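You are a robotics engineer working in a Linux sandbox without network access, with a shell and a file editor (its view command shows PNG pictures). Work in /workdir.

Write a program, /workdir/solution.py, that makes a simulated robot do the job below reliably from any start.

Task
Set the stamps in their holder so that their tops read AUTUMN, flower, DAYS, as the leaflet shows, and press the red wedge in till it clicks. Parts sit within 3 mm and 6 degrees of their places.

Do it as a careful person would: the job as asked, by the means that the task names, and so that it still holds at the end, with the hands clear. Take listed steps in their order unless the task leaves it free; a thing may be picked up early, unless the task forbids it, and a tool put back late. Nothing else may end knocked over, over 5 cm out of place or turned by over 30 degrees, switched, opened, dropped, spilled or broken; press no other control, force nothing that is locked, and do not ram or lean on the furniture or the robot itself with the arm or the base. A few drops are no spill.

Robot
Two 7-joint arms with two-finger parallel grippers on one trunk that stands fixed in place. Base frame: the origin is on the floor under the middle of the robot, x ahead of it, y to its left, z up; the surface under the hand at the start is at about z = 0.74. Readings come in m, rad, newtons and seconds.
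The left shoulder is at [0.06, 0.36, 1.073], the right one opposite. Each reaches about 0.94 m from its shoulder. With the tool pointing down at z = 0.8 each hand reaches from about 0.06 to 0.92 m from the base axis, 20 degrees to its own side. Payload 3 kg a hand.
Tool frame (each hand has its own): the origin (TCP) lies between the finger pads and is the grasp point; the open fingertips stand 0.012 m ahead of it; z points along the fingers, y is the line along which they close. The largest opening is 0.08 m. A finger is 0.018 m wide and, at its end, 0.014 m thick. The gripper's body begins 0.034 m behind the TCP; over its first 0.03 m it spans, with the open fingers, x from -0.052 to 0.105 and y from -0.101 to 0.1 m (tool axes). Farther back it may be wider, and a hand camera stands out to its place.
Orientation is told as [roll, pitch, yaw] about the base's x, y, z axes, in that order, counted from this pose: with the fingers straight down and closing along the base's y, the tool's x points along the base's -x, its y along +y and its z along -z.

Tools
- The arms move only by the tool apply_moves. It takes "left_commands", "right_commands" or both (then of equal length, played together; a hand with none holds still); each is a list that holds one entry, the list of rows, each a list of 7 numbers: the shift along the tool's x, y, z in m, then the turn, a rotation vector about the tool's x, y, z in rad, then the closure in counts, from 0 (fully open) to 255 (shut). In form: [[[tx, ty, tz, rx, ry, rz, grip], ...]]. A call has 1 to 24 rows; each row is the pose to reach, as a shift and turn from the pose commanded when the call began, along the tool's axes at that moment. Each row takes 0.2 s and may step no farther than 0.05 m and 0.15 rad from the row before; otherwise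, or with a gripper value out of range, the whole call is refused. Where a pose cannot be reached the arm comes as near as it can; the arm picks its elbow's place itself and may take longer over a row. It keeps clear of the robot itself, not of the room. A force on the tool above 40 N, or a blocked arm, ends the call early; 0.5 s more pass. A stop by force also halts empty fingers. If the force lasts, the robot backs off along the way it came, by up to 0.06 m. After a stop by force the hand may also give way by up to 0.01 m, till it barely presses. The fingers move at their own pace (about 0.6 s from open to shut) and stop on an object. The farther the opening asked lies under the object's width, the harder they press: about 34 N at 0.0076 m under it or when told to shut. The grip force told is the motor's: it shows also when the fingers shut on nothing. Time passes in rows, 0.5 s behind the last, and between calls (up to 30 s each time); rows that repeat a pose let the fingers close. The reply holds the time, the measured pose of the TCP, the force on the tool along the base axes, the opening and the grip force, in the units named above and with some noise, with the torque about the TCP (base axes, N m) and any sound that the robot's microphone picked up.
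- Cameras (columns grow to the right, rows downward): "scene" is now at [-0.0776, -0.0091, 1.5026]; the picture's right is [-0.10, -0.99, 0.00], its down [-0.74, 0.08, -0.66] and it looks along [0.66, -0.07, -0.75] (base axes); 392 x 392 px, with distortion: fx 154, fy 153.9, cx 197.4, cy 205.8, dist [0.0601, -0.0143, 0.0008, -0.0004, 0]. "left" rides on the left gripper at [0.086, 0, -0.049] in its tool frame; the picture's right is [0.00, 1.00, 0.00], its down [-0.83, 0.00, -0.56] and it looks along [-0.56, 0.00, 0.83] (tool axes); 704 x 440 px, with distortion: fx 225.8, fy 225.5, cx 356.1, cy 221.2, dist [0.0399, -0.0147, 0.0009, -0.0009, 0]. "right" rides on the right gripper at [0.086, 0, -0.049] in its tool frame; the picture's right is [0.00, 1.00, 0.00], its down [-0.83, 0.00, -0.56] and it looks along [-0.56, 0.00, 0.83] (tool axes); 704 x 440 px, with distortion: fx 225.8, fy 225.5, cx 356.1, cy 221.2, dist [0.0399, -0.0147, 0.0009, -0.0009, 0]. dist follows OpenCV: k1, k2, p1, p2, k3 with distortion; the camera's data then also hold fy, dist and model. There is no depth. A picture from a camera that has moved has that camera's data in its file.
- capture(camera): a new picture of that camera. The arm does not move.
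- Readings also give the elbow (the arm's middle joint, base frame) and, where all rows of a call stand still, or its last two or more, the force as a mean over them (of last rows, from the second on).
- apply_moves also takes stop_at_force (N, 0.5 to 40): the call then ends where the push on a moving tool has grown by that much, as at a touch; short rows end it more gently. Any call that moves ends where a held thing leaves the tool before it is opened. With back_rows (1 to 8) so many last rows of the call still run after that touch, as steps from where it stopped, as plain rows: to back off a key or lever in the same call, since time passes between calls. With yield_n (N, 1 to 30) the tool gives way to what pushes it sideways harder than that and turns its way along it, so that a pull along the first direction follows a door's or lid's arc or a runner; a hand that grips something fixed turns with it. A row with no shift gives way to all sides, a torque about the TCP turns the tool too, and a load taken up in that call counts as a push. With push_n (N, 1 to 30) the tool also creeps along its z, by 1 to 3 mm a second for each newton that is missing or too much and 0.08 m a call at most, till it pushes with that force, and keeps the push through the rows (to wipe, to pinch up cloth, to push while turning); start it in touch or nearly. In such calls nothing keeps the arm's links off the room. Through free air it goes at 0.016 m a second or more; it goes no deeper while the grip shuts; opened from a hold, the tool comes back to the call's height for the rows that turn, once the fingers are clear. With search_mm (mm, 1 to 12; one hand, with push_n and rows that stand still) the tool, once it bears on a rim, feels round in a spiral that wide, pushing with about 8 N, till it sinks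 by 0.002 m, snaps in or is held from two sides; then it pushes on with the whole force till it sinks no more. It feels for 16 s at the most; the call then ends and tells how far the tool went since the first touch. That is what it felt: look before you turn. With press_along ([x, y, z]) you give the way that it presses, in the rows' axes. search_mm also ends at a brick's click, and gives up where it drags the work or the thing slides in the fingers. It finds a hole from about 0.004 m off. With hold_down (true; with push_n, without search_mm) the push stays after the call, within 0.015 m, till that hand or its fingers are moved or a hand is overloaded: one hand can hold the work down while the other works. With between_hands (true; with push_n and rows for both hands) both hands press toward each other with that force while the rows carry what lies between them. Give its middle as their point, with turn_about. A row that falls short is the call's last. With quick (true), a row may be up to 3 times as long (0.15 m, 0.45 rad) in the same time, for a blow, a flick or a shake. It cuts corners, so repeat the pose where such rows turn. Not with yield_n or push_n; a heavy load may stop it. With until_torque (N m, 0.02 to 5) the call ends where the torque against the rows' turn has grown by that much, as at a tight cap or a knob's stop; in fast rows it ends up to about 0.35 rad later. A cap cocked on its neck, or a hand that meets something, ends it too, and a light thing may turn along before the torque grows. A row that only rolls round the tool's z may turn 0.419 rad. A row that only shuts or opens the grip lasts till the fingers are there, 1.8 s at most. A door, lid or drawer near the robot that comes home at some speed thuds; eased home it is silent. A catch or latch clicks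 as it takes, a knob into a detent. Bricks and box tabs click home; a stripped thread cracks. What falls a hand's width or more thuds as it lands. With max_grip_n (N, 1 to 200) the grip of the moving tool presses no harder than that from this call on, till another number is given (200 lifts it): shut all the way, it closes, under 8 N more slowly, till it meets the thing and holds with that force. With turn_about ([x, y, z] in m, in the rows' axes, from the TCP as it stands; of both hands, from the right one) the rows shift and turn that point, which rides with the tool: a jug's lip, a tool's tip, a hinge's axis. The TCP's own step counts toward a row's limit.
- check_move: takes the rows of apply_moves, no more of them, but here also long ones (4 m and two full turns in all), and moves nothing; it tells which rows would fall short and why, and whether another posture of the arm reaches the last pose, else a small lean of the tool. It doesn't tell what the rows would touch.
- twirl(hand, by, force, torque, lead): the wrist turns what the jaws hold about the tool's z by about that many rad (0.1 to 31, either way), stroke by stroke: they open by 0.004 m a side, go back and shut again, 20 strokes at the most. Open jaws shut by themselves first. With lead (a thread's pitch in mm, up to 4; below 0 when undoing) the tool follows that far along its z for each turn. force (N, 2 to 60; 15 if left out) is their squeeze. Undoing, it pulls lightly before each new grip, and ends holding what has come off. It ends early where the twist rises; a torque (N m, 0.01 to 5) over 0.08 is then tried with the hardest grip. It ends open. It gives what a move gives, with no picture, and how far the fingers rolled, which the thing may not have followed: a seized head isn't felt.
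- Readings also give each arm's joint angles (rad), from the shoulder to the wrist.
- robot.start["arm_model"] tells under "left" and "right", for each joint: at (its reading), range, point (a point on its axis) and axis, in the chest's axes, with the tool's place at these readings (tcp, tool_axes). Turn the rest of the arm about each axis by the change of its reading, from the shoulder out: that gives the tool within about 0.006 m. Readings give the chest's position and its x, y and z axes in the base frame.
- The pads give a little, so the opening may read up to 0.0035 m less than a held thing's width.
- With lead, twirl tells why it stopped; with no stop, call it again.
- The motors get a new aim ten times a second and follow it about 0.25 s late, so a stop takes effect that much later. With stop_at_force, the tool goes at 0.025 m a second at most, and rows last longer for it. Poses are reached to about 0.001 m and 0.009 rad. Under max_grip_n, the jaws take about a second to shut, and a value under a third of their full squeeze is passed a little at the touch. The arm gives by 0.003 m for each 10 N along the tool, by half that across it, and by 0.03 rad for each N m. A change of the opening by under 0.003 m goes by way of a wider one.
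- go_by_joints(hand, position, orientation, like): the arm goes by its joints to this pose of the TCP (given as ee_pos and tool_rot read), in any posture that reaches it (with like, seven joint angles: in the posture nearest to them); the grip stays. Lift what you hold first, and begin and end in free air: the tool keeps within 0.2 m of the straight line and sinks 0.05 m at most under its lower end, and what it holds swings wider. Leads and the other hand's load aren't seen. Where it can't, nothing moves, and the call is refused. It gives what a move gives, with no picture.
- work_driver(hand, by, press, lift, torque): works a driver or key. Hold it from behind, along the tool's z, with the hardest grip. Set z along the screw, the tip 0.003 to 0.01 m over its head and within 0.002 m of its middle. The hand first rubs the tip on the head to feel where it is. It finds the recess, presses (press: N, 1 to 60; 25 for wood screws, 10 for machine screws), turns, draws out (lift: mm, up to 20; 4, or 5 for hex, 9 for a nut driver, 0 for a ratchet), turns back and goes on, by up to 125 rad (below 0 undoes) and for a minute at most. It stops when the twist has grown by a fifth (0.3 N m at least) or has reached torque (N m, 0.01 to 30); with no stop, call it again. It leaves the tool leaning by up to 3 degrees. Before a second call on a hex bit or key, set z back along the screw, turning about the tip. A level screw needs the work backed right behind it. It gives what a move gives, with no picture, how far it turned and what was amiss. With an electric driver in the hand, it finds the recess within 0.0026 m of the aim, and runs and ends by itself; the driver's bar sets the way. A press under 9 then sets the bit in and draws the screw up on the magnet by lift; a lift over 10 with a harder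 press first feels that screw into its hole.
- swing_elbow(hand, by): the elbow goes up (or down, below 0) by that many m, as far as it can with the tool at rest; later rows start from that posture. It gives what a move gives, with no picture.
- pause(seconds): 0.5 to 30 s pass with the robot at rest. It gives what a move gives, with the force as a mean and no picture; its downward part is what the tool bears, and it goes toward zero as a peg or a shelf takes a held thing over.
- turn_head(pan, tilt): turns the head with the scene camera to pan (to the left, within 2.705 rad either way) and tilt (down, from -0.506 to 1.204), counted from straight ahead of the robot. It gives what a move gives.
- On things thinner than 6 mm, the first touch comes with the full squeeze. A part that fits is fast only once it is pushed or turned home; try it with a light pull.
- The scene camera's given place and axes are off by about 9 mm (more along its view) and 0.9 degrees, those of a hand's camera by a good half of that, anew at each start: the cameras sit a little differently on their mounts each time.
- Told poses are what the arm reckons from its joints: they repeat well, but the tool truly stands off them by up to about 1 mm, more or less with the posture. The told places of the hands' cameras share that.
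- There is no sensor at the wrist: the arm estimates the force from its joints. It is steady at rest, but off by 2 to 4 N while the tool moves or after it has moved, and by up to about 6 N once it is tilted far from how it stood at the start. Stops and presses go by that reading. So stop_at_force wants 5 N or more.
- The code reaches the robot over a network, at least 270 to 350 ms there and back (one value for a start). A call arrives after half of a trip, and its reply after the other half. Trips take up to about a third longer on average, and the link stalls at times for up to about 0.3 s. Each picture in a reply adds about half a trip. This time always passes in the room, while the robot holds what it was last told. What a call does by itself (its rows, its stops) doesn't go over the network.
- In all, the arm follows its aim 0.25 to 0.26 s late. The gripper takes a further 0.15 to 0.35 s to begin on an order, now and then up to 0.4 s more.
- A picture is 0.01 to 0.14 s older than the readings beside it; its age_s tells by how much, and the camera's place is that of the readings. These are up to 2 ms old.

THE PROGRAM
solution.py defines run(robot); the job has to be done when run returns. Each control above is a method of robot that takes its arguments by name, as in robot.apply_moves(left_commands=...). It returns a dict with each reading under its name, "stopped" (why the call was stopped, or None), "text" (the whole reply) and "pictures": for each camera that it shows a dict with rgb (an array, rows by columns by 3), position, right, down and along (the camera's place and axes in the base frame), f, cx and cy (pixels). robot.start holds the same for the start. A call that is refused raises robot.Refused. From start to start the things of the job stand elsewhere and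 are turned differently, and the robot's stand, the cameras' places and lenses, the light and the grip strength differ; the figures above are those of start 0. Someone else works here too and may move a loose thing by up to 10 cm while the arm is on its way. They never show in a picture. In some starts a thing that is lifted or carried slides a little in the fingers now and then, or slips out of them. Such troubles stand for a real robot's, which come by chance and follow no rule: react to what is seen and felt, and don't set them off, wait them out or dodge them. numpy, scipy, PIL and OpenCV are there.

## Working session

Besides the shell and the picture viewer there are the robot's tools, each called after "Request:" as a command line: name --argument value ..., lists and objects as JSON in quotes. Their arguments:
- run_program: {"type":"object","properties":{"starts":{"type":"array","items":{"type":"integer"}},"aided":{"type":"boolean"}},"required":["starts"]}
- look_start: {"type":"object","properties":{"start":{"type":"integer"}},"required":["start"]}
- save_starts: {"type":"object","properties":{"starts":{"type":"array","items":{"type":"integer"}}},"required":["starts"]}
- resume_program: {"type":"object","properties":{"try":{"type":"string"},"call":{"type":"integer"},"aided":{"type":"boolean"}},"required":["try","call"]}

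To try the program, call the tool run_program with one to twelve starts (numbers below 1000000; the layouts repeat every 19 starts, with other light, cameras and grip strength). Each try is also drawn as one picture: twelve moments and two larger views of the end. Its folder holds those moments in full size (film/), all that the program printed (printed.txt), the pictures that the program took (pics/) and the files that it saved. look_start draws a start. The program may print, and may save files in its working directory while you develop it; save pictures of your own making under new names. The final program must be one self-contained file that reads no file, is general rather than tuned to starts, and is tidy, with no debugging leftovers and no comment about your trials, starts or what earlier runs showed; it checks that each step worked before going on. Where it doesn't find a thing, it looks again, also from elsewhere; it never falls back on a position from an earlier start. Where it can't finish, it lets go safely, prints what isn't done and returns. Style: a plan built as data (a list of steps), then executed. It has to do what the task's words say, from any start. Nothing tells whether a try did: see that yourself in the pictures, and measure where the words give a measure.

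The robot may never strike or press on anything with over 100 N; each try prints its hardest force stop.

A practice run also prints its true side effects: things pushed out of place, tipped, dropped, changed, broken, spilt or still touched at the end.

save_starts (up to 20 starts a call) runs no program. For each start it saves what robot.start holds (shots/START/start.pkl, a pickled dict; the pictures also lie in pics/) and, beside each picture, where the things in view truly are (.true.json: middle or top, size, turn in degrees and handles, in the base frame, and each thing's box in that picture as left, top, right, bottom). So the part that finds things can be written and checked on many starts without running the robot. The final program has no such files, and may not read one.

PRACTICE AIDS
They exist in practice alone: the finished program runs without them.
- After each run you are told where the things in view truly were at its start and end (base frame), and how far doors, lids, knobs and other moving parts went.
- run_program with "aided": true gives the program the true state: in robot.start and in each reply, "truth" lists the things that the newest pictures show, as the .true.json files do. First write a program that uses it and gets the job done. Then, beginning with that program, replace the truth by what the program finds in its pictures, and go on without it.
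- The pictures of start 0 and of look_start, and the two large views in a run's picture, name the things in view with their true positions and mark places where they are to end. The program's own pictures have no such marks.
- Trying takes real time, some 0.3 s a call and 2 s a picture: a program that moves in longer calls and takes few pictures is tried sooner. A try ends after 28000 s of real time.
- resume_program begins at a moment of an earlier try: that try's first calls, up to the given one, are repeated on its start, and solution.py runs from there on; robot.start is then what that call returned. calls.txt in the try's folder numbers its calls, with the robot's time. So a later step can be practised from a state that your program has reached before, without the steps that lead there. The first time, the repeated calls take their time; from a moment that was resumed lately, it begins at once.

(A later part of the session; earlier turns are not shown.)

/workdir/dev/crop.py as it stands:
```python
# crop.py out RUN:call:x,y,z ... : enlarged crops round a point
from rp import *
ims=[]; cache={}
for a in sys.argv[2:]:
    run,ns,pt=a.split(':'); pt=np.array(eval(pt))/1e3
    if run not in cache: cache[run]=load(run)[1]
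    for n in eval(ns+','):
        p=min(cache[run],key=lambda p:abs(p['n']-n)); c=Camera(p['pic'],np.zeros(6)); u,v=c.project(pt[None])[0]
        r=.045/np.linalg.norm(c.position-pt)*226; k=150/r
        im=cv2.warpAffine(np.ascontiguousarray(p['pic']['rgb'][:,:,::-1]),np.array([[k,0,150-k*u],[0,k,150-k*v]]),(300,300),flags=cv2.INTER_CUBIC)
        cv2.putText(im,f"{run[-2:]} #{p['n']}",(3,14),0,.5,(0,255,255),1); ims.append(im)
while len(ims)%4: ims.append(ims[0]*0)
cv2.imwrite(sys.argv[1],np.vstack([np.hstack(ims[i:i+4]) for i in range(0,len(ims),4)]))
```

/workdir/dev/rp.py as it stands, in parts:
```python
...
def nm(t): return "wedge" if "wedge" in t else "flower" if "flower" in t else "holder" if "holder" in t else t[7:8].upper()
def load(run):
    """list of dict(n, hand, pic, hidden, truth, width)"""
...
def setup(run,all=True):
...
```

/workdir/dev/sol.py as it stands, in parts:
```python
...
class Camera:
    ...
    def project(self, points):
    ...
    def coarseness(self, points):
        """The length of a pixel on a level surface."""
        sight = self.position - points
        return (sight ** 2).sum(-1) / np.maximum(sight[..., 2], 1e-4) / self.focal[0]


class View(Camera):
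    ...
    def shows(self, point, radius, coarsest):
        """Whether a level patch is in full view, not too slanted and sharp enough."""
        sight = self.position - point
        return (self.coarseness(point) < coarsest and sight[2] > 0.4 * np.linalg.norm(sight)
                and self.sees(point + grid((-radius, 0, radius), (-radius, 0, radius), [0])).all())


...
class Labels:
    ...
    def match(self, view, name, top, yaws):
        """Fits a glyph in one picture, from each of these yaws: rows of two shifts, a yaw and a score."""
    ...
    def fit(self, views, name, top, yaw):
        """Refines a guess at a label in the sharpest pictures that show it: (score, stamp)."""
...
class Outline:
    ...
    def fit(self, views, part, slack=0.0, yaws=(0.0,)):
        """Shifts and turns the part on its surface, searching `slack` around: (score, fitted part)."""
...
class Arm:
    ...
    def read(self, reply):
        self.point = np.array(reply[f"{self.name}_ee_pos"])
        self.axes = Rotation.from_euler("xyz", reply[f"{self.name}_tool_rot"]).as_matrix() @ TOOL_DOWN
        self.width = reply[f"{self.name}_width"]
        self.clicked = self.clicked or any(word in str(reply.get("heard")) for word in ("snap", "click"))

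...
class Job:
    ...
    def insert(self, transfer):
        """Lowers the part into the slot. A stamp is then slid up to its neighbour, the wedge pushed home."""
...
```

Request:
run_program --starts '[13,12,15,16]' --aided true

```text
start 13: the program ran to its end; ended at 280 s after 156 calls; force stops 0; side effects: none; picture: runs/015_start13/film.png
truly, at the start (base frame, m): letter a stamp middle [0.57, 0.192, 0.776], turned -11.0 degrees; letter a stamp middle [0.524, 0.271, 0.776], turned -26.0 degrees; letter d stamp middle [0.699, 0.317, 0.776], turned -148.0 degrees; letter m stamp middle [0.759, 0.054, 0.776], turned -59.0 degrees; letter n stamp middle [0.705, 0.389, 0.776], turned 78.0 degrees; letter s stamp middle [0.508, 0.04, 0.776], turned -141.0 degrees; letter t stamp middle [0.647, -0.138, 0.776], turned 99.0 degrees; letter u stamp middle [0.51, -0.172, 0.776], turned -95.0 degrees; letter u stamp middle [0.628, 0.143, 0.776], turned -4.0 degrees; letter y stamp middle [0.54, -0.221, 0.776], turned -93.0 degrees; flower stamp middle [0.643, -0.023, 0.776], turned -99.0 degrees; locking wedge middle [0.622, 0.035, 0.776], turned 29.0 degrees; letter e stamp middle [0.585, 0.34, 0.776], turned -98.0 degrees; letter o stamp middle [0.53, 0.23, 0.776], turned -104.0 degrees; letter r stamp middle [0.64, -0.07, 0.776], turned -81.0 degrees; stamp project board middle [0.63, 0.08, 0.755], turned -90.0 degrees
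truly, at the end (base frame, m): letter a stamp middle [0.705, 0.178, 0.78], turned -90.0 degrees; letter a stamp middle [0.524, 0.271, 0.776], turned -26.0 degrees; letter d stamp middle [0.699, 0.317, 0.776], turned -148.0 degrees; letter m stamp middle [0.668, 0.11, 0.767], turned -115.0 degrees; letter n stamp middle [0.705, 0.389, 0.776], turned 78.0 degrees; letter s stamp middle [0.524, 0.208, 0.769], turned -57.0 degrees; letter t stamp middle [0.647, -0.138, 0.776], turned 99.0 degrees; letter u stamp middle [0.7, 0.039, 0.787], turned -92.0 degrees; letter u stamp middle [0.706, 0.16, 0.78], turned -90.0 degrees; letter y stamp middle [0.615, -0.121, 0.767], turned -55.0 degrees; flower stamp middle [0.71, 0.089, 0.786], turned -90.0 degrees; locking wedge middle [0.811, -0.026, 0.754], turned 0.0 degrees; letter e stamp middle [0.585, 0.34, 0.776], turned -98.0 degrees; cloth middle [0.624, 0.583, 0.746], its own corners [[0.486, 0.685, 0.743], [0.485, 0.478, 0.745], [0.775, 0.503, 0.741], [0.761, 0.642, 0.741]], 59% lying open; letter o stamp middle [0.555, 0.224, 0.769], turned -104.0 degrees
The stamps are set and the wedge has clicked.

start 12: the program ran to its end; ended at 312 s after 187 calls; force stops 0; side effects: none; picture: runs/015_start12/film.png
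truly, at the start (base frame, m): letter a stamp middle [0.549, 0.291, 0.776], turned -43.0 degrees; letter a stamp middle [0.656, 0.41, 0.776], turned 33.0 degrees; letter d stamp middle [0.758, 0.05, 0.776], turned 79.0 degrees; letter m stamp middle [0.601, 0.048, 0.776], turned 21.0 degrees; letter n stamp middle [0.482, 0.188, 0.776], turned -68.0 degrees; letter s stamp middle [0.787, 0.092, 0.776], turned -123.0 degrees; letter t stamp middle [0.541, 0.088, 0.776], turned 17.0 degrees; letter u stamp middle [0.661, -0.19, 0.776], turned -138.0 degrees; letter u stamp middle [0.647, -0.011, 0.776], turned -90.0 degrees; letter y stamp middle [0.518, -0.169, 0.776], turned 5.0 degrees; flower stamp middle [0.65, 0.171, 0.776], turned 71.0 degrees; locking wedge middle [0.573, -0.036, 0.776], turned 119.0 degrees; letter r stamp middle [0.64, -0.07, 0.776], turned -81.0 degrees; letter o stamp middle [0.53, 0.23, 0.776], turned -104.0 degrees; letter e stamp middle [0.585, 0.34, 0.776], turned -98.0 degrees; stamp project board middle [0.63, 0.08, 0.755], turned -90.0 degrees
truly, at the end (base frame, m): letter a stamp middle [0.706, 0.177, 0.78], turned -92.0 degrees; letter a stamp middle [0.569, 0.386, 0.767], turned -57.0 degrees; letter d stamp middle [0.758, 0.05, 0.776], turned 79.0 degrees; letter m stamp middle [0.43, -0.021, 0.751], turned -80.0 degrees; letter n stamp middle [0.509, 0.185, 0.767], turned -100.0 degrees; letter s stamp middle [0.787, 0.092, 0.776], turned -123.0 degrees; letter t stamp middle [0.428, 0.215, 0.749], turned -22.0 degrees; letter u stamp middle [0.667, 0.009, 0.769], turned 178.0 degrees; letter u stamp middle [0.705, 0.158, 0.78], turned -91.0 degrees; letter y stamp middle [0.58, -0.046, 0.767], turned 99.0 degrees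; flower stamp middle [0.705, 0.103, 0.78], turned 0.0 degrees; locking wedge middle [0.71, 0.04, 0.787], turned 80.0 degrees; letter e stamp middle [0.585, 0.34, 0.776], turned -98.0 degrees; cloth middle [0.624, 0.583, 0.746], its own corners [[0.486, 0.685, 0.743], [0.485, 0.478, 0.745], [0.775, 0.503, 0.741], [0.762, 0.641, 0.741]], 59% lying open; letter o stamp middle [0.53, 0.23, 0.776], turned -104.0 degrees
The stamps are set and the wedge has clicked.

start 15: the program ran to its end; ended at 310 s after 177 calls; force stops 0; side effects: none; picture: runs/015_start15/film.png
truly, at the start (base frame, m): letter a stamp middle [0.587, 0.128, 0.776], turned -13.0 degrees; letter a stamp middle [0.521, 0.068, 0.776], turned 34.0 degrees; letter d stamp middle [0.61, -0.053, 0.776], turned -101.0 degrees; letter m stamp middle [0.711, 0.138, 0.776], turned -121.0 degrees; letter n stamp middle [0.557, -0.128, 0.776], turned 60.0 degrees; letter s stamp middle [0.528, -0.076, 0.776], turned -11.0 degrees; letter t stamp middle [0.443, -0.029, 0.758], turned -27.0 degrees; letter u stamp middle [0.667, 0.149, 0.776], turned -19.0 degrees; letter u stamp middle [0.522, -0.252, 0.776], turned 93.0 degrees; letter y stamp middle [0.509, 0.026, 0.776], turned -132.0 degrees; flower stamp middle [0.544, -0.349, 0.776], turned 64.0 degrees; locking wedge middle [0.622, 0.068, 0.776], turned -27.0 degrees; letter e stamp middle [0.585, 0.24, 0.776], turned -98.0 degrees; cloth middle [0.624, 0.483, 0.746], its own corners [[0.486, 0.585, 0.743], [0.485, 0.378, 0.745], [0.775, 0.403, 0.741], [0.761, 0.542, 0.741]], 59% lying open; letter r stamp middle [0.64, -0.17, 0.776], turned -81.0 degrees; letter o stamp middle [0.53, 0.13, 0.776], turned -104.0 degrees
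truly, at the end (base frame, m): letter a stamp middle [0.705, 0.078, 0.78], turned -90.0 degrees; letter a stamp middle [0.572, -0.185, 0.769], turned -80.0 degrees; letter d stamp middle [0.738, -0.076, 0.767], turned 90.0 degrees; letter m stamp middle [0.711, 0.138, 0.776], turned -121.0 degrees; letter n stamp middle [0.673, -0.062, 0.776], turned 90.0 degrees; letter s stamp middle [0.535, 0.078, 0.767], turned -157.0 degrees; letter t stamp middle [0.601, 0.211, 0.767], turned -46.0 degrees; letter u stamp middle [0.705, 0.06, 0.78], turned -90.0 degrees; letter u stamp middle [0.522, -0.252, 0.776], turned 93.0 degrees; letter y stamp middle [0.761, -0.002, 0.769], turned -43.0 degrees; flower stamp middle [0.432, 0.095, 0.751], turned 80.0 degrees; locking wedge middle [0.618, -0.017, 0.776], turned -46.0 degrees; cloth middle [0.624, 0.483, 0.746], its own corners [[0.486, 0.585, 0.743], [0.485, 0.378, 0.745], [0.775, 0.403, 0.741], [0.761, 0.542, 0.741]], 59% lying open; letter e stamp middle [0.585, 0.24, 0.776], turned -99.0 degrees
The stamps are set and the wedge has clicked.

start 16: the program ran to its end; ended at 339 s after 181 calls; force stops 0; side effects: none; picture: runs/015_start16/film.png
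truly, at the start (base frame, m): letter a stamp middle [0.636, 0.326, 0.776], turned -102.0 degrees; letter a stamp middle [0.484, 0.117, 0.776], turned -1.0 degrees; letter d stamp middle [0.61, 0.371, 0.776], turned 151.0 degrees; letter m stamp middle [0.759, 0.182, 0.776], turned -37.0 degrees; letter n stamp middle [0.565, 0.109, 0.776], turned -30.0 degrees; letter s stamp middle [0.575, -0.231, 0.776], turned 128.0 degrees; letter t stamp middle [0.674, -0.288, 0.776], turned -95.0 degrees; letter u stamp middle [0.531, -0.22, 0.776], turned 34.0 degrees; letter u stamp middle [0.707, -0.247, 0.776], turned -152.0 degrees; letter y stamp middle [0.56, 0.036, 0.776], turned 143.0 degrees; flower stamp middle [0.6, 0.064, 0.776], turned 121.0 degrees; locking wedge middle [0.775, -0.102, 0.776], turned 70.0 degrees; letter r stamp middle [0.64, -0.12, 0.776], turned -81.0 degrees; letter e stamp middle [0.585, 0.29, 0.776], turned -98.0 degrees; stamp holder middle [0.705, 0.03, 0.768], turned -90.0 degrees; stamp project board middle [0.63, 0.03, 0.755], turned -90.0 degrees
truly, at the end (base frame, m): letter a stamp middle [0.705, 0.128, 0.78], turned -90.0 degrees; letter a stamp middle [0.659, 0.0, 0.767], turned -177.0 degrees; letter d stamp middle [0.61, 0.371, 0.776], turned 151.0 degrees; letter m stamp middle [0.562, 0.203, 0.767], turned -7.0 degrees; letter n stamp middle [0.649, -0.079, 0.767], turned 13.0 degrees; letter s stamp middle [0.703, -0.034, 0.78], turned 0.0 degrees; letter t stamp middle [0.42, 0.136, 0.749], turned 105.0 degrees; letter u stamp middle [0.579, 0.35, 0.767], turned -127.0 degrees; letter u stamp middle [0.705, 0.11, 0.78], turned -90.0 degrees; letter y stamp middle [0.648, -0.04, 0.769], turned -31.0 degrees; flower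 stamp middle [0.705, 0.048, 0.776], turned 5.0 degrees; locking wedge middle [0.775, -0.102, 0.776], turned 70.0 degrees; cloth middle [0.624, 0.533, 0.746], its own corners [[0.486, 0.635, 0.743], [0.485, 0.428, 0.745], [0.775, 0.453, 0.741], [0.762, 0.591, 0.741]], 59% lying open; letter e stamp middle [0.582, 0.264, 0.767], turned -99.0 degrees; letter o stamp middle [0.556, 0.174, 0.769], turned -104.0 degrees
The stamps are set and the wedge has clicked.
```

```bash
cd /workdir && grep -h -E "^DROP|slipped" runs/015_start*/log.txt | sed -E 's/\.[0-9]([],])/\1/g' | awk '{printf "%s%s", substr($0,6,70), (NR%2?"   |  ":"\n")}'
```

```text
flower [695, 142, 780] -> [705, 103, 780] 0.0 90   |  pped stopped in row 13 (left hand): the held thing left the tool; the 
wedge [715, 36, 780] -> [710, 38, 787] 82.0 130   |  U [700, -17, 783] -> [667, 9, 769] 178.0 90
Y [643, -73, 776] -> [580, -46, 767] 162.0 90   |  N [521, 220, 776] -> [509, 185, 767] -40.0 90
A [574, 343, 776] -> [569, 386, 767] -118.0 90   |  T [465, 187, 0] -> [428, 215, 749] -22.0 90
M [465, 0, 0] -> [430, -21, 751] -80.0 90   |  M [695, 142, 780] -> [668, 110, 767] -59.0 90
flower [696, 84, 780] -> [710, 89, 786] -90.0 51   |  U [715, 36, 780] -> [700, 39, 787] -93.0 45
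wedge [701, -17, 783] -> [811, -26, 754] 0.0 61   |  S [533, 225, 776] -> [524, 208, 769] -57.0 90
Y [631, -79, 776] -> [615, -121, 767] -55.0 90   |  wedge [710, 45, 780] -> [618, -17, 776] -46.0 0
Y [701, -12, 780] -> [761, -2, 769] -43.0 90   |  N [707, -61, 780] -> [673, -62, 776] 90.0 180
D [700, -116, 783] -> [738, -76, 767] -98.0 90   |  A [641, -172, 776] -> [572, -185, 769] -80.0 90
S [523, 122, 776] -> [535, 78, 767] 90.0 90   |  T [588, 241, 776] -> [601, 211, 767] -46.0 90
flower [468, 87, 0] -> [432, 95, 751] 80.0 90   |  flower [700, 94, 780] -> [704, 48, 776] 5.0 90
A [695, 37, 780] -> [659, 0, 767] 63.0 90   |  Y [713, -16, 780] -> [648, -41, 769] -31.0 90
S [703, -69, 783] -> [703, -34, 780] 0.0 90   |  N [638, -108, 776] -> [649, -79, 767] -49.0 90
M [534, 184, 776] -> [562, 203, 767] -153.0 90   |  U [575, 292, 776] -> [579, 350, 767] -136.0 90
T [467, 143, 0] -> [420, 136, 749] 105.0 90   |  
```

```bash
cd /workdir && cat > dev/z0.py <<'E'
# dataset of dropped parts: name, truth, views, bench
from rp import *
import re
D=[]
for run in sys.argv[1:]:
    run=run.split('/')[-1]; cur=None; todo=[]
    for l in open(f'runs/{run}/log.txt'):
        m=re.match(r'DROP (\w+) .* -> (\[.*\]) (\S+) (\d+)',l)
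        if m: cur=dict(run=run,name=m[1],c=np.array(eval(m[2]))/1e3,yaw=float(m[3]),tilt=int(m[4]),ns=[])
        m=re.match(r'\s+#(\d+) pic',l)
        if m and cur: cur['ns'].append(int(m[1]))
        if l.startswith('SEEN'):
            if cur['ns']: todo.append(cur)
            cur=None
    rec,P,bench,L=setup(run); bench.views=None
    for d in todo:
        d['views']=[p['view'] for p in P if p['n'] in d['ns']]; d['bench']=bench; d['truth']=[p['truth'] for p in P if p['n'] in d['ns']][0]; D.append(d)
pickle.dump(D,open('/tmp/drops.pkl','wb'))
print(' '.join(f"{d['run']}:{d['ns'][0]},{d['ns'][1]}:{','.join(str(round(x*1e3)) for x in d['c'])}" for d in D))
E
A=$(python3 dev/z0.py runs/015_start*); echo $A; python3 dev/crop.py /tmp/a.png $A; python3 -c "
import cv2; im=cv2.imread('/tmp/a.png'); T=[im[r:r+300,c:c+300] for r in range(0,im.shape[0],300) for c in range(0,1200,300)]
import numpy as np
T=[cv2.resize(t,(210,210),interpolation=cv2.INTER_AREA) for t in T]
while len(T)%6: T.append(T[0]*0)
cv2.imwrite('/tmp/a.png',np.vstack([np.hstack(T[i:i+6]) for i in range(0,len(T),6)]))"
```

```text
015_start12:79,81:705,103,780 015_start12:108,110:710,38,787 015_start13:91,93:710,89,786 015_start13:109,111:700,39,787 015_start13:128,131:811,-26,754 015_start15:109,111:673,-62,776 015_start16:80,82:704,48,776 015_start16:126,128:703,-34,780
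```

View /tmp/a.png

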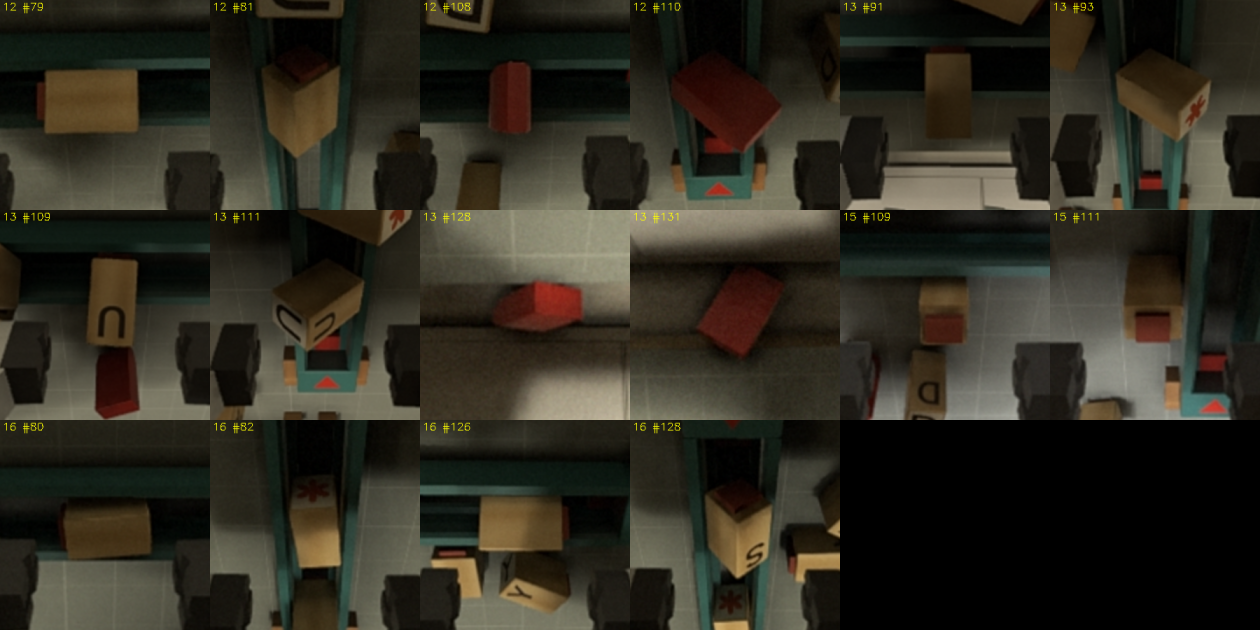

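```bash
cd /workdir && python3 - <<'E'
import pickle,numpy as np
for run in ('013_start57','014_start87','013_start71','013_start70'):
    rec=pickle.load(open(f'runs/{run}/rec.pkl','rb')); out=[]; last={}
    for n,(m,kw,rep) in enumerate(rec):
        if m=='check_move' and any('would fall short' in k for k in rep): out.append('x')
        if m=='apply_moves':
            h='left' if 'left_commands' in kw else 'right'; p=rep[h+'_ee_pos']
            if any('out of reach' in k for k in rep): out.append('X')
            if abs(p[0]-.35)<.005 and abs(p[2]-1)<.005:
                q=np.array(rep[h+'_joint angles'])
                if h not in last or abs(q-last[h]).max()>.25: out.append(f" {h[0]}{q.round(1).tolist()}".replace(' ','').replace('0.','.')+' ')
                last[h]=q
    print(run,''.join(out)[:900])
E
python3 - <<'E'
import sys; sys.path.insert(0,'/workdir/dev')
from rp import *
rec,P,bench,L=setup('014_start91')
top=np.array([.443,-.029,.776])
print([(p['n'],round(p['view'].coarseness(top)*1e3,2),round(L.fit([p['view']],'T',top,np.radians(-27))[0],2)) for p in P if p['view'].shows(top,.013,.0013) and p['n']<200])
E
```

```text
013_start57 r[-.1,-.7,-.3,2.9,-.2,.9,-.3] l[-.8,-.7,.4,2.9,.3,1.0,-.7] r[-.7,-.6,.2,2.9,.2,.9,-.6] l[-2.6,1.0,2.2,2.8,-.8,1.2,.2] l[-1.2,-.9,.8,2.8,.7,1.1,-1.0] l[-.9,-.7,.4,2.9,.3,1.0,-.7] r[.7,-1.3,-1.1,2.8,-1.0,1.5,.4] l[-2.6,1.1,2.2,2.8,-.9,1.3,.2] xxxxxxxxxxxxxxxxxxxxxxxxxxxxxxxxxxxxxxxxxxxXxX
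014_start87 r[-.1,-.7,-.4,2.9,-.3,.9,-.2] l[-.8,-.7,.4,2.9,.3,.9,-.7] r[-.6,-.6,.2,2.9,.1,.9,-.5] l[-2.7,1.0,2.2,2.8,-.8,1.2,.2] r[-2.7,1.0,2.2,2.8,-.8,1.2,.2] r[.5,-1.1,-1.0,2.8,-.9,1.3,.2] r[.8,-1.4,-1.1,2.8,-1.1,1.6,.4] XXXXXXr[-.4,-.6,-.1,2.9,-.0,.9,-.4] r[.5,-1.1,-1.0,2.8,-.9,1.3,.2] xxxXXXr[-.7,-.6,.2,2.9,.2,.9,-.6] l[-1.2,-.8,.8,2.8,.6,1.1,-.9] r[-1.0,-.8,.6,2.8,.5,1.0,-.8] l[-2.7,1.0,2.2,2.8,-.8,1.2,.2] r[-1.3,-1.0,.9,2.8,.8,1.2,-1.1] 
013_start71 r[-.0,-.7,-.5,2.9,-.4,1.0,-.2] l[-.8,-.7,.4,2.9,.3,1.0,-.7] r[-.5,-.6,.1,2.9,.1,.9,-.5] l[-.5,-.6,.0,2.9,.0,.9,-.5] r[.7,-1.4,-1.1,2.8,-1.0,1.5,.4] l[-1.0,-.8,.6,2.8,.5,1.0,-.8] xxxxxxxxxxxx
013_start70 r[-.2,-.6,-.3,2.9,-.2,.9,-.3] l[-.8,-.7,.3,2.9,.2,.9,-.6] r[-.8,-.7,.4,2.9,.3,.9,-.7] l[-1.0,-.7,.6,2.8,.5,1.0,-.8] r[-2.6,1.1,2.2,2.8,-.9,1.3,.2] l[-.5,-.6,.1,2.9,.1,.9,-.5] 
[(9, np.float64(1.02), np.float64(0.99)), (23, np.float64(1.13), np.float64(0.98)), (103, np.float64(0.8), np.float64(0.96)), (113, np.float64(1.06), np.float64(0.99)), (128, np.float64(1.07), np.float64(0.99)), (137, np.float64(0.8), np.float64(0.94)), (146, np.float64(1.07), np.float64(0.99)), (161, np.float64(1.07), np.float64(0.98)), (170, np.float64(0.8), np.float64(0.93))]
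```

```bash
cd /workdir && grep -B2 "lost T" runs/014_start91/log.txt | grep -E "pic|lost" | cut -c1-110; python3 - <<'E'
import sys; sys.path.insert(0,'/workdir/dev')
from rp import *
rec,P,bench,L=setup('014_start91')
top=np.array([.4418,-.0295,.776])
V=[p for p in P if p['view'].shows(top,.013,.0013) and 95<p['n']<135]
for p in V: print(p['n'],L.match(p['view'],'T',top,[np.radians(-27)]).round(2))
print(L.fit([p['view'] for p in V],'T',top,np.radians(-27))[0])
E
```

```text
    #103 pic 24 {'camera': 'right'}
  lost T [441.7, -29.4, 758.0] yaw -27 up 1 [true T err [-1.3, -0.4, 0.0] yaw -27.0 tilt 0]
    #137 pic 37 {'camera': 'right'}
  lost T [441.3, -29.4, 758.0] yaw -27 up 1 [true T err [-1.7, -0.4, 0.0] yaw -27.0 tilt 0]
    #170 pic 50 {'camera': 'right'}
  lost T [441.4, -29.3, 758.0] yaw -27 up 1 [true T err [-1.6, -0.3, 0.0] yaw -27.0 tilt 0]
103 [[ 2.8  -2.   -0.46  0.96]]
113 [[-0.4   0.   -0.47  0.99]]
128 [[-0.5   0.2  -0.47  0.99]]
0.9516688255234949
```

```bash
cd /workdir && python3 - <<'E'
import sys; sys.path.insert(0,'/workdir/dev')
from rp import *
rec,P,bench,L=setup('014_start91')
for p in P:
    if p['n'] in (103,137,170,98):
        v=p['view']; print(p['n'],p['pic']['age_s'],v.position.round(3),[ (m,len(k[p['hand']+'_commands'][0])) for m,k,r in rec[p['n']-1:p['n']]])
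        for t in p['truth']:
            if t['name'].startswith(('letter','flower')) and t['tilt']==0:
                top=np.array(t['centre'])+[0,0,.018]
                if v.shows(top,.008,.002): print('  ',nm(t['name']),v.project(top[None])[0].round(),L.match(v,nm(t['name']),top,[np.radians(t['yaw'])])[0,[0,1,3]].round(2))
E
grep -B3 "#103 pic" runs/014_start91/log.txt | cut -c1-120
```

```text
98 0.031 [ 0.703 -0.027  0.914] [('apply_moves', 2)]
   A [354. 254.] [-0.1  -2.    0.94]
   M [346. 304.] [-0.4  -3.4   0.95]
   U [353. 233.] [-0.1  -1.6   0.95]
103 0.047 [ 0.519 -0.07   0.889] [('apply_moves', 9)]
   A [ 99. 217.] [ 0.2  -3.4   0.97]
   T [352. 236.] [ 1.6  -2.5   0.96]
   Y [182. 202.] [ 0.5  -2.9   0.91]
137 0.03 [ 0.519 -0.071  0.89 ] [('apply_moves', 6)]
   A [ 98. 218.] [-0.3  -3.4   0.97]
   T [350. 235.] [ 1.3  -2.3   0.94]
   Y [181. 203.] [ 0.1  -2.7   0.91]
170 0.028 [ 0.52  -0.069  0.89 ] [('apply_moves', 6)]
   A [100. 218.] [-0.3  -3.5   0.97]
   T [352. 235.] [ 1.3  -2.5   0.93]
   Y [183. 202.] [ 0.1  -2.9   0.93]
  choose T [441.7, -29.4, 758.0] yaw -27 up 1 [true T err [-1.3, -0.4, 0.0] yaw -27.0 tilt 0] -> SLOT right pick [442.6,
    #101 176s r n1 p[703.1, 59.9, 853.9] r[-0.0, 0.0, 90.0] f[-0.3, -0.3, -3.8] w36.5 q4,7=1.101,-0.709 
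    #102 179s r n9 p[442.7, -30.1, 828.8] r[-0.0, 0.0, 153.0] f[-0.4, 0.1, -3.0] w36.5 q4,7=2.306,-1.297 
    #103 pic 24 {'camera': 'right'}
```

```bash
cd /workdir && python3 - <<'E'
import re,glob,numpy as np
for f in sorted(glob.glob('runs/01[1-5]_start*/log.txt')):
    E=np.array([eval(m) for m in re.findall(r'seated \d+: .*? err (\[.*?\])',open(f).read())]); E=E[abs(E).max(1)<10]
    H=re.search(r'STOCK holder.*? err (\[.*?\])',open(f).read())[1]
    print(f[5:8]+f[14:16],f"{E[:,1].min():.1f}..{E[:,1].max():.1f} h{eval(H)[1]:.1f}",end=' | ')
E
```

```text
01125 -0.6..1.6 h0.8 | 01140 -1.0..-0.2 h-0.2 | 01142 0.1..0.7 h0.8 | 01146 -0.3..1.9 h0.3 | 01147 -1.5..0.4 h-0.3 | 01150 -0.9..0.3 h-0.9 | 01151 -1.4..-0.3 h-0.3 | 01153 -0.1..1.1 h0.9 | 01154 -0.4..1.0 h0.4 | 01155 -0.9..0.1 h-0.3 | 01156 -0.7..2.1 h0.2 | 01162 -0.1..1.4 h1.1 | 01240 -1.0..0.0 h-0.2 | 01242 -0.3..1.2 h0.4 | 01246 -0.3..1.5 h0.1 | 01247 -1.7..0.7 h-0.5 | 01255 -1.0..0.1 h-0.2 | 01262 0.5..1.9 h1.2 | 01357 -2.5..0.8 h-0.7 | 01358 -0.4..0.3 h-0.1 | 01360 -1.1..0.1 h-0.5 | 01363 -1.4..0.2 h-0.6 | 01364 -0.9..0.3 h0.0 | 01367 0.4..1.2 h0.6 | 01368 0.3..1.7 h0.6 | 01369 0.1..0.9 h0.4 | 01370 -0.4..0.6 h0.4 | 01371 -0.2..0.5 h0.4 | 01372 -1.2..1.3 h-0.8 | 01375 -1.1..-0.0 h-1.0 | 01477 -0.4..0.3 h-0.4 | 01487 -2.0..-0.9 h-0.3 | 01489 -1.3..-0.1 h-0.3 | 01491 -2.0..-0.0 h-0.3 | 01512 0.9..1.2 h0.2 | 01513 -1.0..-0.9 h0.2 | 01515 0.2..0.6 h1.4 | 01516 0.3..1.3 h1.0 | 
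```

```bash
cd /workdir && wc -l src/*.py dev/*.py | tail -50 && cat src/a_head.py
```

```text
    32 dev/collect.py
    13 dev/crop.py
    21 dev/drops.py
     6 dev/ed.py
     4 dev/mk.py
     6 dev/mont.py
    14 dev/mp.py
    32 dev/rp.py
  1526 dev/sol.py
  1512 dev/sol_old.py
     9 dev/t1.py
    15 dev/t2.py
    21 dev/t3.py
    19 dev/t4.py
    27 dev/t5.py
    44 dev/t6.py
    38 dev/t7.py
    13 dev/t8.py
    15 dev/t9.py
     1 dev/truths.py
    13 dev/u1.py
    36 dev/u2.py
    12 dev/u3.py
    43 dev/u4.py
    19 dev/u5.py
    25 dev/u6.py
    26 dev/u7.py
    17 dev/u8.py
    29 dev/vis0.py
   103 dev/vis1.py
    19 dev/w1.py
    22 dev/w2.py
    22 dev/w3.py
     9 dev/w4.py
    13 dev/w5.py
    17 dev/w6.py
    15 dev/w7.py
    19 dev/w8.py
    17 dev/w9.py
    64 dev/wrap.py
    13 dev/x1.py
    11 dev/x2.py
    28 dev/y1.py
    13 dev/y2.py
    14 dev/y3.py
    23 dev/y4.py
    15 dev/y5.py
    24 dev/y6.py
    19 dev/z0.py
  5672 total
"""Sets the stamps AUTUMN, flower, DAYS in their holder and locks them with the red wedge.

The hand cameras survey the bench and are calibrated on the stamps' labels. Each part is then
looked at closely, stood up or moved within reach if need be, lowered into the slot by feel and
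checked in a picture. Lengths are in metres and angles in radians, except where it says otherwise.
"""
import contextlib
import heapq
import itertools
from collections import Counter
from dataclasses import dataclass, replace
from typing import Callable

import cv2
import numpy as np
from scipy.optimize import least_squares
from scipy.spatial import ConvexHull
from scipy.spatial.transform import Rotation

# ------------------------------------------------------------------ the things of the job

FLOWER, WEDGE, UNREAD, HOLDER = "flower", "wedge", "unread stamp", "holder"
ROW = [*"AUTUMN", FLOWER, *"DAYS"]
REVERSIBLE = {"N", "O", FLOWER, WEDGE}          # these look the same after half a turn

MM = 0.001
UP = np.array([0.0, 0.0, 1.0])
TABLE_Z, BOARD_Z, LEDGE_Z, RIM_Z = 0.740, 0.758, 0.762, 0.779
STAMP_SIZE = np.array([0.018, 0.022, 0.036])    # along the line of text, up the letter, foot to top
WEDGE_SIZE = np.array([0.012, 0.022, 0.036])
HOLDER_SIZE = np.array([0.256, 0.035, 0.021])
HEIGHT = STAMP_SIZE[2]
SLOT_END = 0.1064                               # from the holder's middle to either end of its slot
WEDGE_HOME_Z = 0.783                            # height of the wedge's middle once it has clicked
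TRIANGLE_X = 0.119                              # the red mark at the wedge's end of the holder

# Blocks in the holder's frame (x along the text, y up the letters): x, y, half sizes, top.
BOARD = (0.0, -0.077, 0.345, 0.165, BOARD_Z)
HOLDER_BLOCKS = [(0.0, 0.0, SLOT_END, 0.0115, LEDGE_Z),
                 (0.0, 0.0145, 0.128, 0.003, RIM_Z), (0.0, -0.0145, 0.128, 0.003, RIM_Z),
                 (0.1173, 0.0, 0.011, 0.0175, RIM_Z), (-0.1173, 0.0, 0.011, 0.0175, RIM_Z)]
FITTINGS = [(0.123, 0.0, 0.015, 0.027, 0.768), (-0.123, 0.0, 0.015, 0.027, 0.768),  # holder's jig
            (0.200, -0.008, 0.020, 0.025, 0.771),                                   # wooden nest
            (-0.505, -0.085, 0.115, 0.165, 0.773)]                                  # cloth
LEAFLET_FOOT, LEAFLET_HALF_WIDTH, LEAFLET_SLOPE = 0.106, 0.25, np.radians(60)

# The marks on the labels as strokes, in millimetres from the label's middle.
GLYPHS = {
    "A": [[(-5.35, -8.3), (0, 6.1), (5.35, -8.3)], [(-3, -2.2), (3, -2.2)]],
    "U": [[(-5, 9), (-5, -2.6), (-3.9, -5), (-1.6, -6.3), (1.6, -6.3), (3.9, -5), (5, -2.6), (5, 9)]],
    "T": [[(-5.15, 6.3), (5.15, 6.3)], [(0, 6.3), (0, -6.5)]],
    "M": [[(-5.1, -9), (-5, 6.2), (0, -0.5), (5, 6.2), (5.1, -9)]],
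    "N": [[(-5.1, -9), (-5.1, 6.45), (5.1, -6.45), (5.1, 9)]],
    "D": [[(-5, 6.25), (-5, -6.25), (1, -6), (3.5, -4.4), (5, -1.7), (5, 1.7), (3.5, 4.4), (1, 6),
           (-5, 6.25)]],
    "Y": [[(-4.8, 7.3), (0, 0.3), (4.8, 7.3)], [(0, 0.3), (0, -6.6)]],
    "S": [[(2.8, 5), (1.6, 6.1), (-1.5, 5.9), (-3, 4), (-2.2, 1.6), (2.2, -1.4), (3, -3.8), (2.1, -5.6),
           (-1, -6.4), (-3.2, -4.9)]],
    "E": [[(3.1, 6.2), (-3.2, 6.2), (-3.2, -6.2), (3.2, -6.2)], [(-3.2, 0), (2.9, 0)]],
    "O": [[(5.25 * np.cos(a), 6.35 * np.sin(a)) for a in np.radians(range(0, 361, 20))]],
    "R": [[(-4.6, -9), (-4.6, 6.3), (-0.2, 6.1), (1.5, 4.6), (1.6, 2.3), (-0.1, 0.2), (-4.3, 0)],
          [(-0.6, 0), (5.1, -8.2)]],
    FLOWER: [[(0, -5.9), (0, 5.9)], [(-5.1, -3), (5.1, 3)], [(-5.1, 3), (5.1, -3)]],
}


class Stuck(Exception):
    """A step of the plan can't be finished."""


class Mishap(Exception):
    """Something didn't go as expected; the step looks again and has another try."""


# ------------------------------------------------------------------ geometry

def turn(axis, angle):
    return Rotation.from_rotvec(np.multiply.outer(angle, axis)).as_matrix()


def heading(vector):
    return np.arctan2(vector[1], vector[0])


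def wrap(angle):
    return (angle + np.pi) % (2 * np.pi) - np.pi


def unit(rows):
    return rows / (np.linalg.norm(rows, axis=-1, keepdims=True) + 1e-9)


def grid(*axes):
    return np.array(list(itertools.product(*axes)), float)


def box_corners(size):
    return grid(*[(-0.5, 0.5)] * 3) * size


def climb(score, start, step, halvings=4):
    """Pattern search for the largest value of `score`, which rates many rows of values at once."""
    best, step = np.array(start, float), np.array(step, float)
    moves = grid(*[(0, -1, 1)] * len(best))
    for _ in range(5 * halvings):
        scores = score(best + moves * step)
        pick = int(np.argmax(scores))
        best = best + moves[pick] * step
        if pick == 0:
            step, halvings = step / 2, halvings - 1
            if not halvings:
                break
    return best, float(scores[pick])


@dataclass(eq=False)
class Part:
    """A stamp, the wedge or the holder. The columns of `axes` go with its sizes."""
    name: str
    centre: np.ndarray
    axes: np.ndarray

    @property
    def size(self):
        return {WEDGE: WEDGE_SIZE, HOLDER: HOLDER_SIZE}.get(self.name, STAMP_SIZE)

    @property
    def uprightness(self):
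        """1 on its foot, 0 lying, -1 on its head."""
        return round(self.axes[2, 2])

    @property
    def leans(self):
        return abs(self.axes[2]).max() < 0.99

    @property
    def stands(self):
        return self.uprightness == 1 and not self.leans

    @property
    def half_height(self):
        return abs(self.axes[2]) @ self.size / 2

    @property
    def top(self):
        return self.centre + UP * self.half_height

    @property
    def corners(self):
        return self.centre + box_corners(self.size) @ self.axes.T

    def distance(self, point):
        return np.linalg.norm((self.centre - point)[:2])

    def is_at(self, place, distance, angle):
        straight = self.axes[:, 0] @ place.axes[:, 0]
        return (self.distance(place.centre) < distance and abs(self.centre[2] - place.centre[2]) < 0.002
                and (abs(straight) if self.name in REVERSIBLE else straight) > np.cos(angle))

    def room(self, point):
        """How far a point lies outside its outline, seen from above."""
        return np.max(block_gaps([self.block()], point[None])[:2])

    def block(self):
        """Its outline as an obstacle: x, y, heading, half sizes, top."""
        angle = heading(self.axes[:, np.argmin(abs(self.axes[2]))])
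        return [*self.centre[:2], angle, *(abs(turn(UP, -angle) @ self.axes) @ self.size / 2)[:2], self.top[2]]


def block_gaps(blocks, points):
    """How far each point lies outside each block: along its length, along its width and above it."""
    x, y, angle, half_x, half_y, top = np.asarray(blocks).T[:, :, None]
    dx, dy = points[:, 0] - x, points[:, 1] - y
    return (abs(np.cos(angle) * dx + np.sin(angle) * dy) - half_x,
            abs(np.cos(angle) * dy - np.sin(angle) * dx) - half_y, points[:, 2] - top)


class Bench:
    """What is known of the work place."""

    def __init__(self, holder):
        self.holder = holder
        self.board = replace(holder)
        self.row = []           # the stamps that stand in their places, from the first on
        self.parts = []         # all other parts
        self.spares = []        # the stamps that aren't needed, as they stood at first

    def fixtures(self):
        return [[*(frame.centre + frame.axes @ [x, y, 0])[:2], heading(frame.axes[:, 0]), *rest]
                for frame, blocks in ((self.board, [BOARD]), (self.holder, HOLDER_BLOCKS), (self.board, FITTINGS))
                for x, y, *rest in blocks]

    def blocks(self, *without):
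        return np.array(self.fixtures() + [part.block() for part in self.row + self.parts if part not in without])

    def spot(self, x, y, z):
        """The point at (x, y) from the board's middle, in the holder's axes."""
        return np.r_[(self.board.centre + self.board.axes @ [BOARD[0] + x, BOARD[1] + y, 0])[:2], z]

    def levels(self, point):
        """The heights of the surfaces on which a part with its middle over `point` may rest."""
        blocks = np.array(self.fixtures())
        outside = np.maximum(*block_gaps(blocks, point[None])[:2])[:, 0]
        lowest = max([TABLE_Z, *blocks[outside < -0.004, 5]])
        return sorted({z for z in [TABLE_Z, *blocks[outside < 0.012, 5]] if z >= lowest})

    def could_prop(self, part):
        """Whether something higher than what it rests on is near enough for that part to lean on."""
        others = [other for other in self.parts if other.distance(part.centre) < 0.012]
        blocks = self.blocks(*others)
        blocks = blocks[blocks[:, 5] > part.corners[:, 2].min() + 0.003]
        return np.maximum(*block_gaps(blocks, part.corners)[:2]).min() < 0.006

    def clearances(self, points, radii, blocks):
        """The least distance of some balls from the table, the leaflet and, if it is small, each block."""
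        along, back, _ = ((points - self.board.centre) @ self.board.axes).T
        radii, table = np.broadcast_to(radii, len(points)), points[:, 2] - TABLE_Z
        leaflet = np.maximum(table * np.cos(LEAFLET_SLOPE) - (back - LEAFLET_FOOT) * np.sin(LEAFLET_SLOPE),
                             abs(along) - LEAFLET_HALF_WIDTH)
        low = table - radii < 0.075
        gaps = np.sqrt(sum(np.maximum(gap, 0) ** 2 for gap in block_gaps(blocks, points[low]))) - radii[low]
        return np.concatenate([((table, leaflet) - radii).min(axis=1), gaps.min(axis=1, initial=1.0)])

    def place(self, index):
        """The part of that number in the row as it is to stand; the wedge comes after the stamps."""
        x = -SLOT_END + STAMP_SIZE[0] * (index + 0.5)
        name, z = (ROW[index], LEDGE_Z + HEIGHT / 2) if index < len(ROW) else (WEDGE, WEDGE_HOME_Z)
        if name == WEDGE:
            x = (x - STAMP_SIZE[0] / 2 + SLOT_END) / 2
        return Part(name, np.r_[(self.holder.centre + x * self.holder.axes[:, 0])[:2], z], self.holder.axes)

    def next_place(self):
        """Where the next part goes, allowing for how the last stamp of the row was seen to stand."""
        place = self.place(len(self.row))
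        if self.row:
            along = place.axes[:, 0]
            off = (self.row[-1].centre - self.place(len(self.row) - 1).centre) @ along
            place.centre = place.centre + np.clip(off / (1 + (place.name == WEDGE)), -0.002, 0.002) * along
        return place

    def is_seated(self, stamp, index):
        return stamp.is_at(self.place(index), 0.004, 0.1)

    def add(self, part):
        """Notes a part in place of whatever was thought to be there."""
        self.parts = [other for other in self.parts if other.distance(part.centre) > 0.012] + [part]

    def forget(self, part):
        self.parts = [other for other in self.parts if other.distance(part.centre) > 0.005]

    def named(self, name):
        return [part for part in self.parts if part.name == name]

    def missing_stamps(self):
        """How many stamps have been seen neither with their label up nor otherwise."""
        unseen = Counter(ROW + [spare.name for spare in self.spares])
        unseen -= Counter(part.name for part in self.row + self.parts)
        return sum(unseen.values()) - len(self.named(UNREAD))
```

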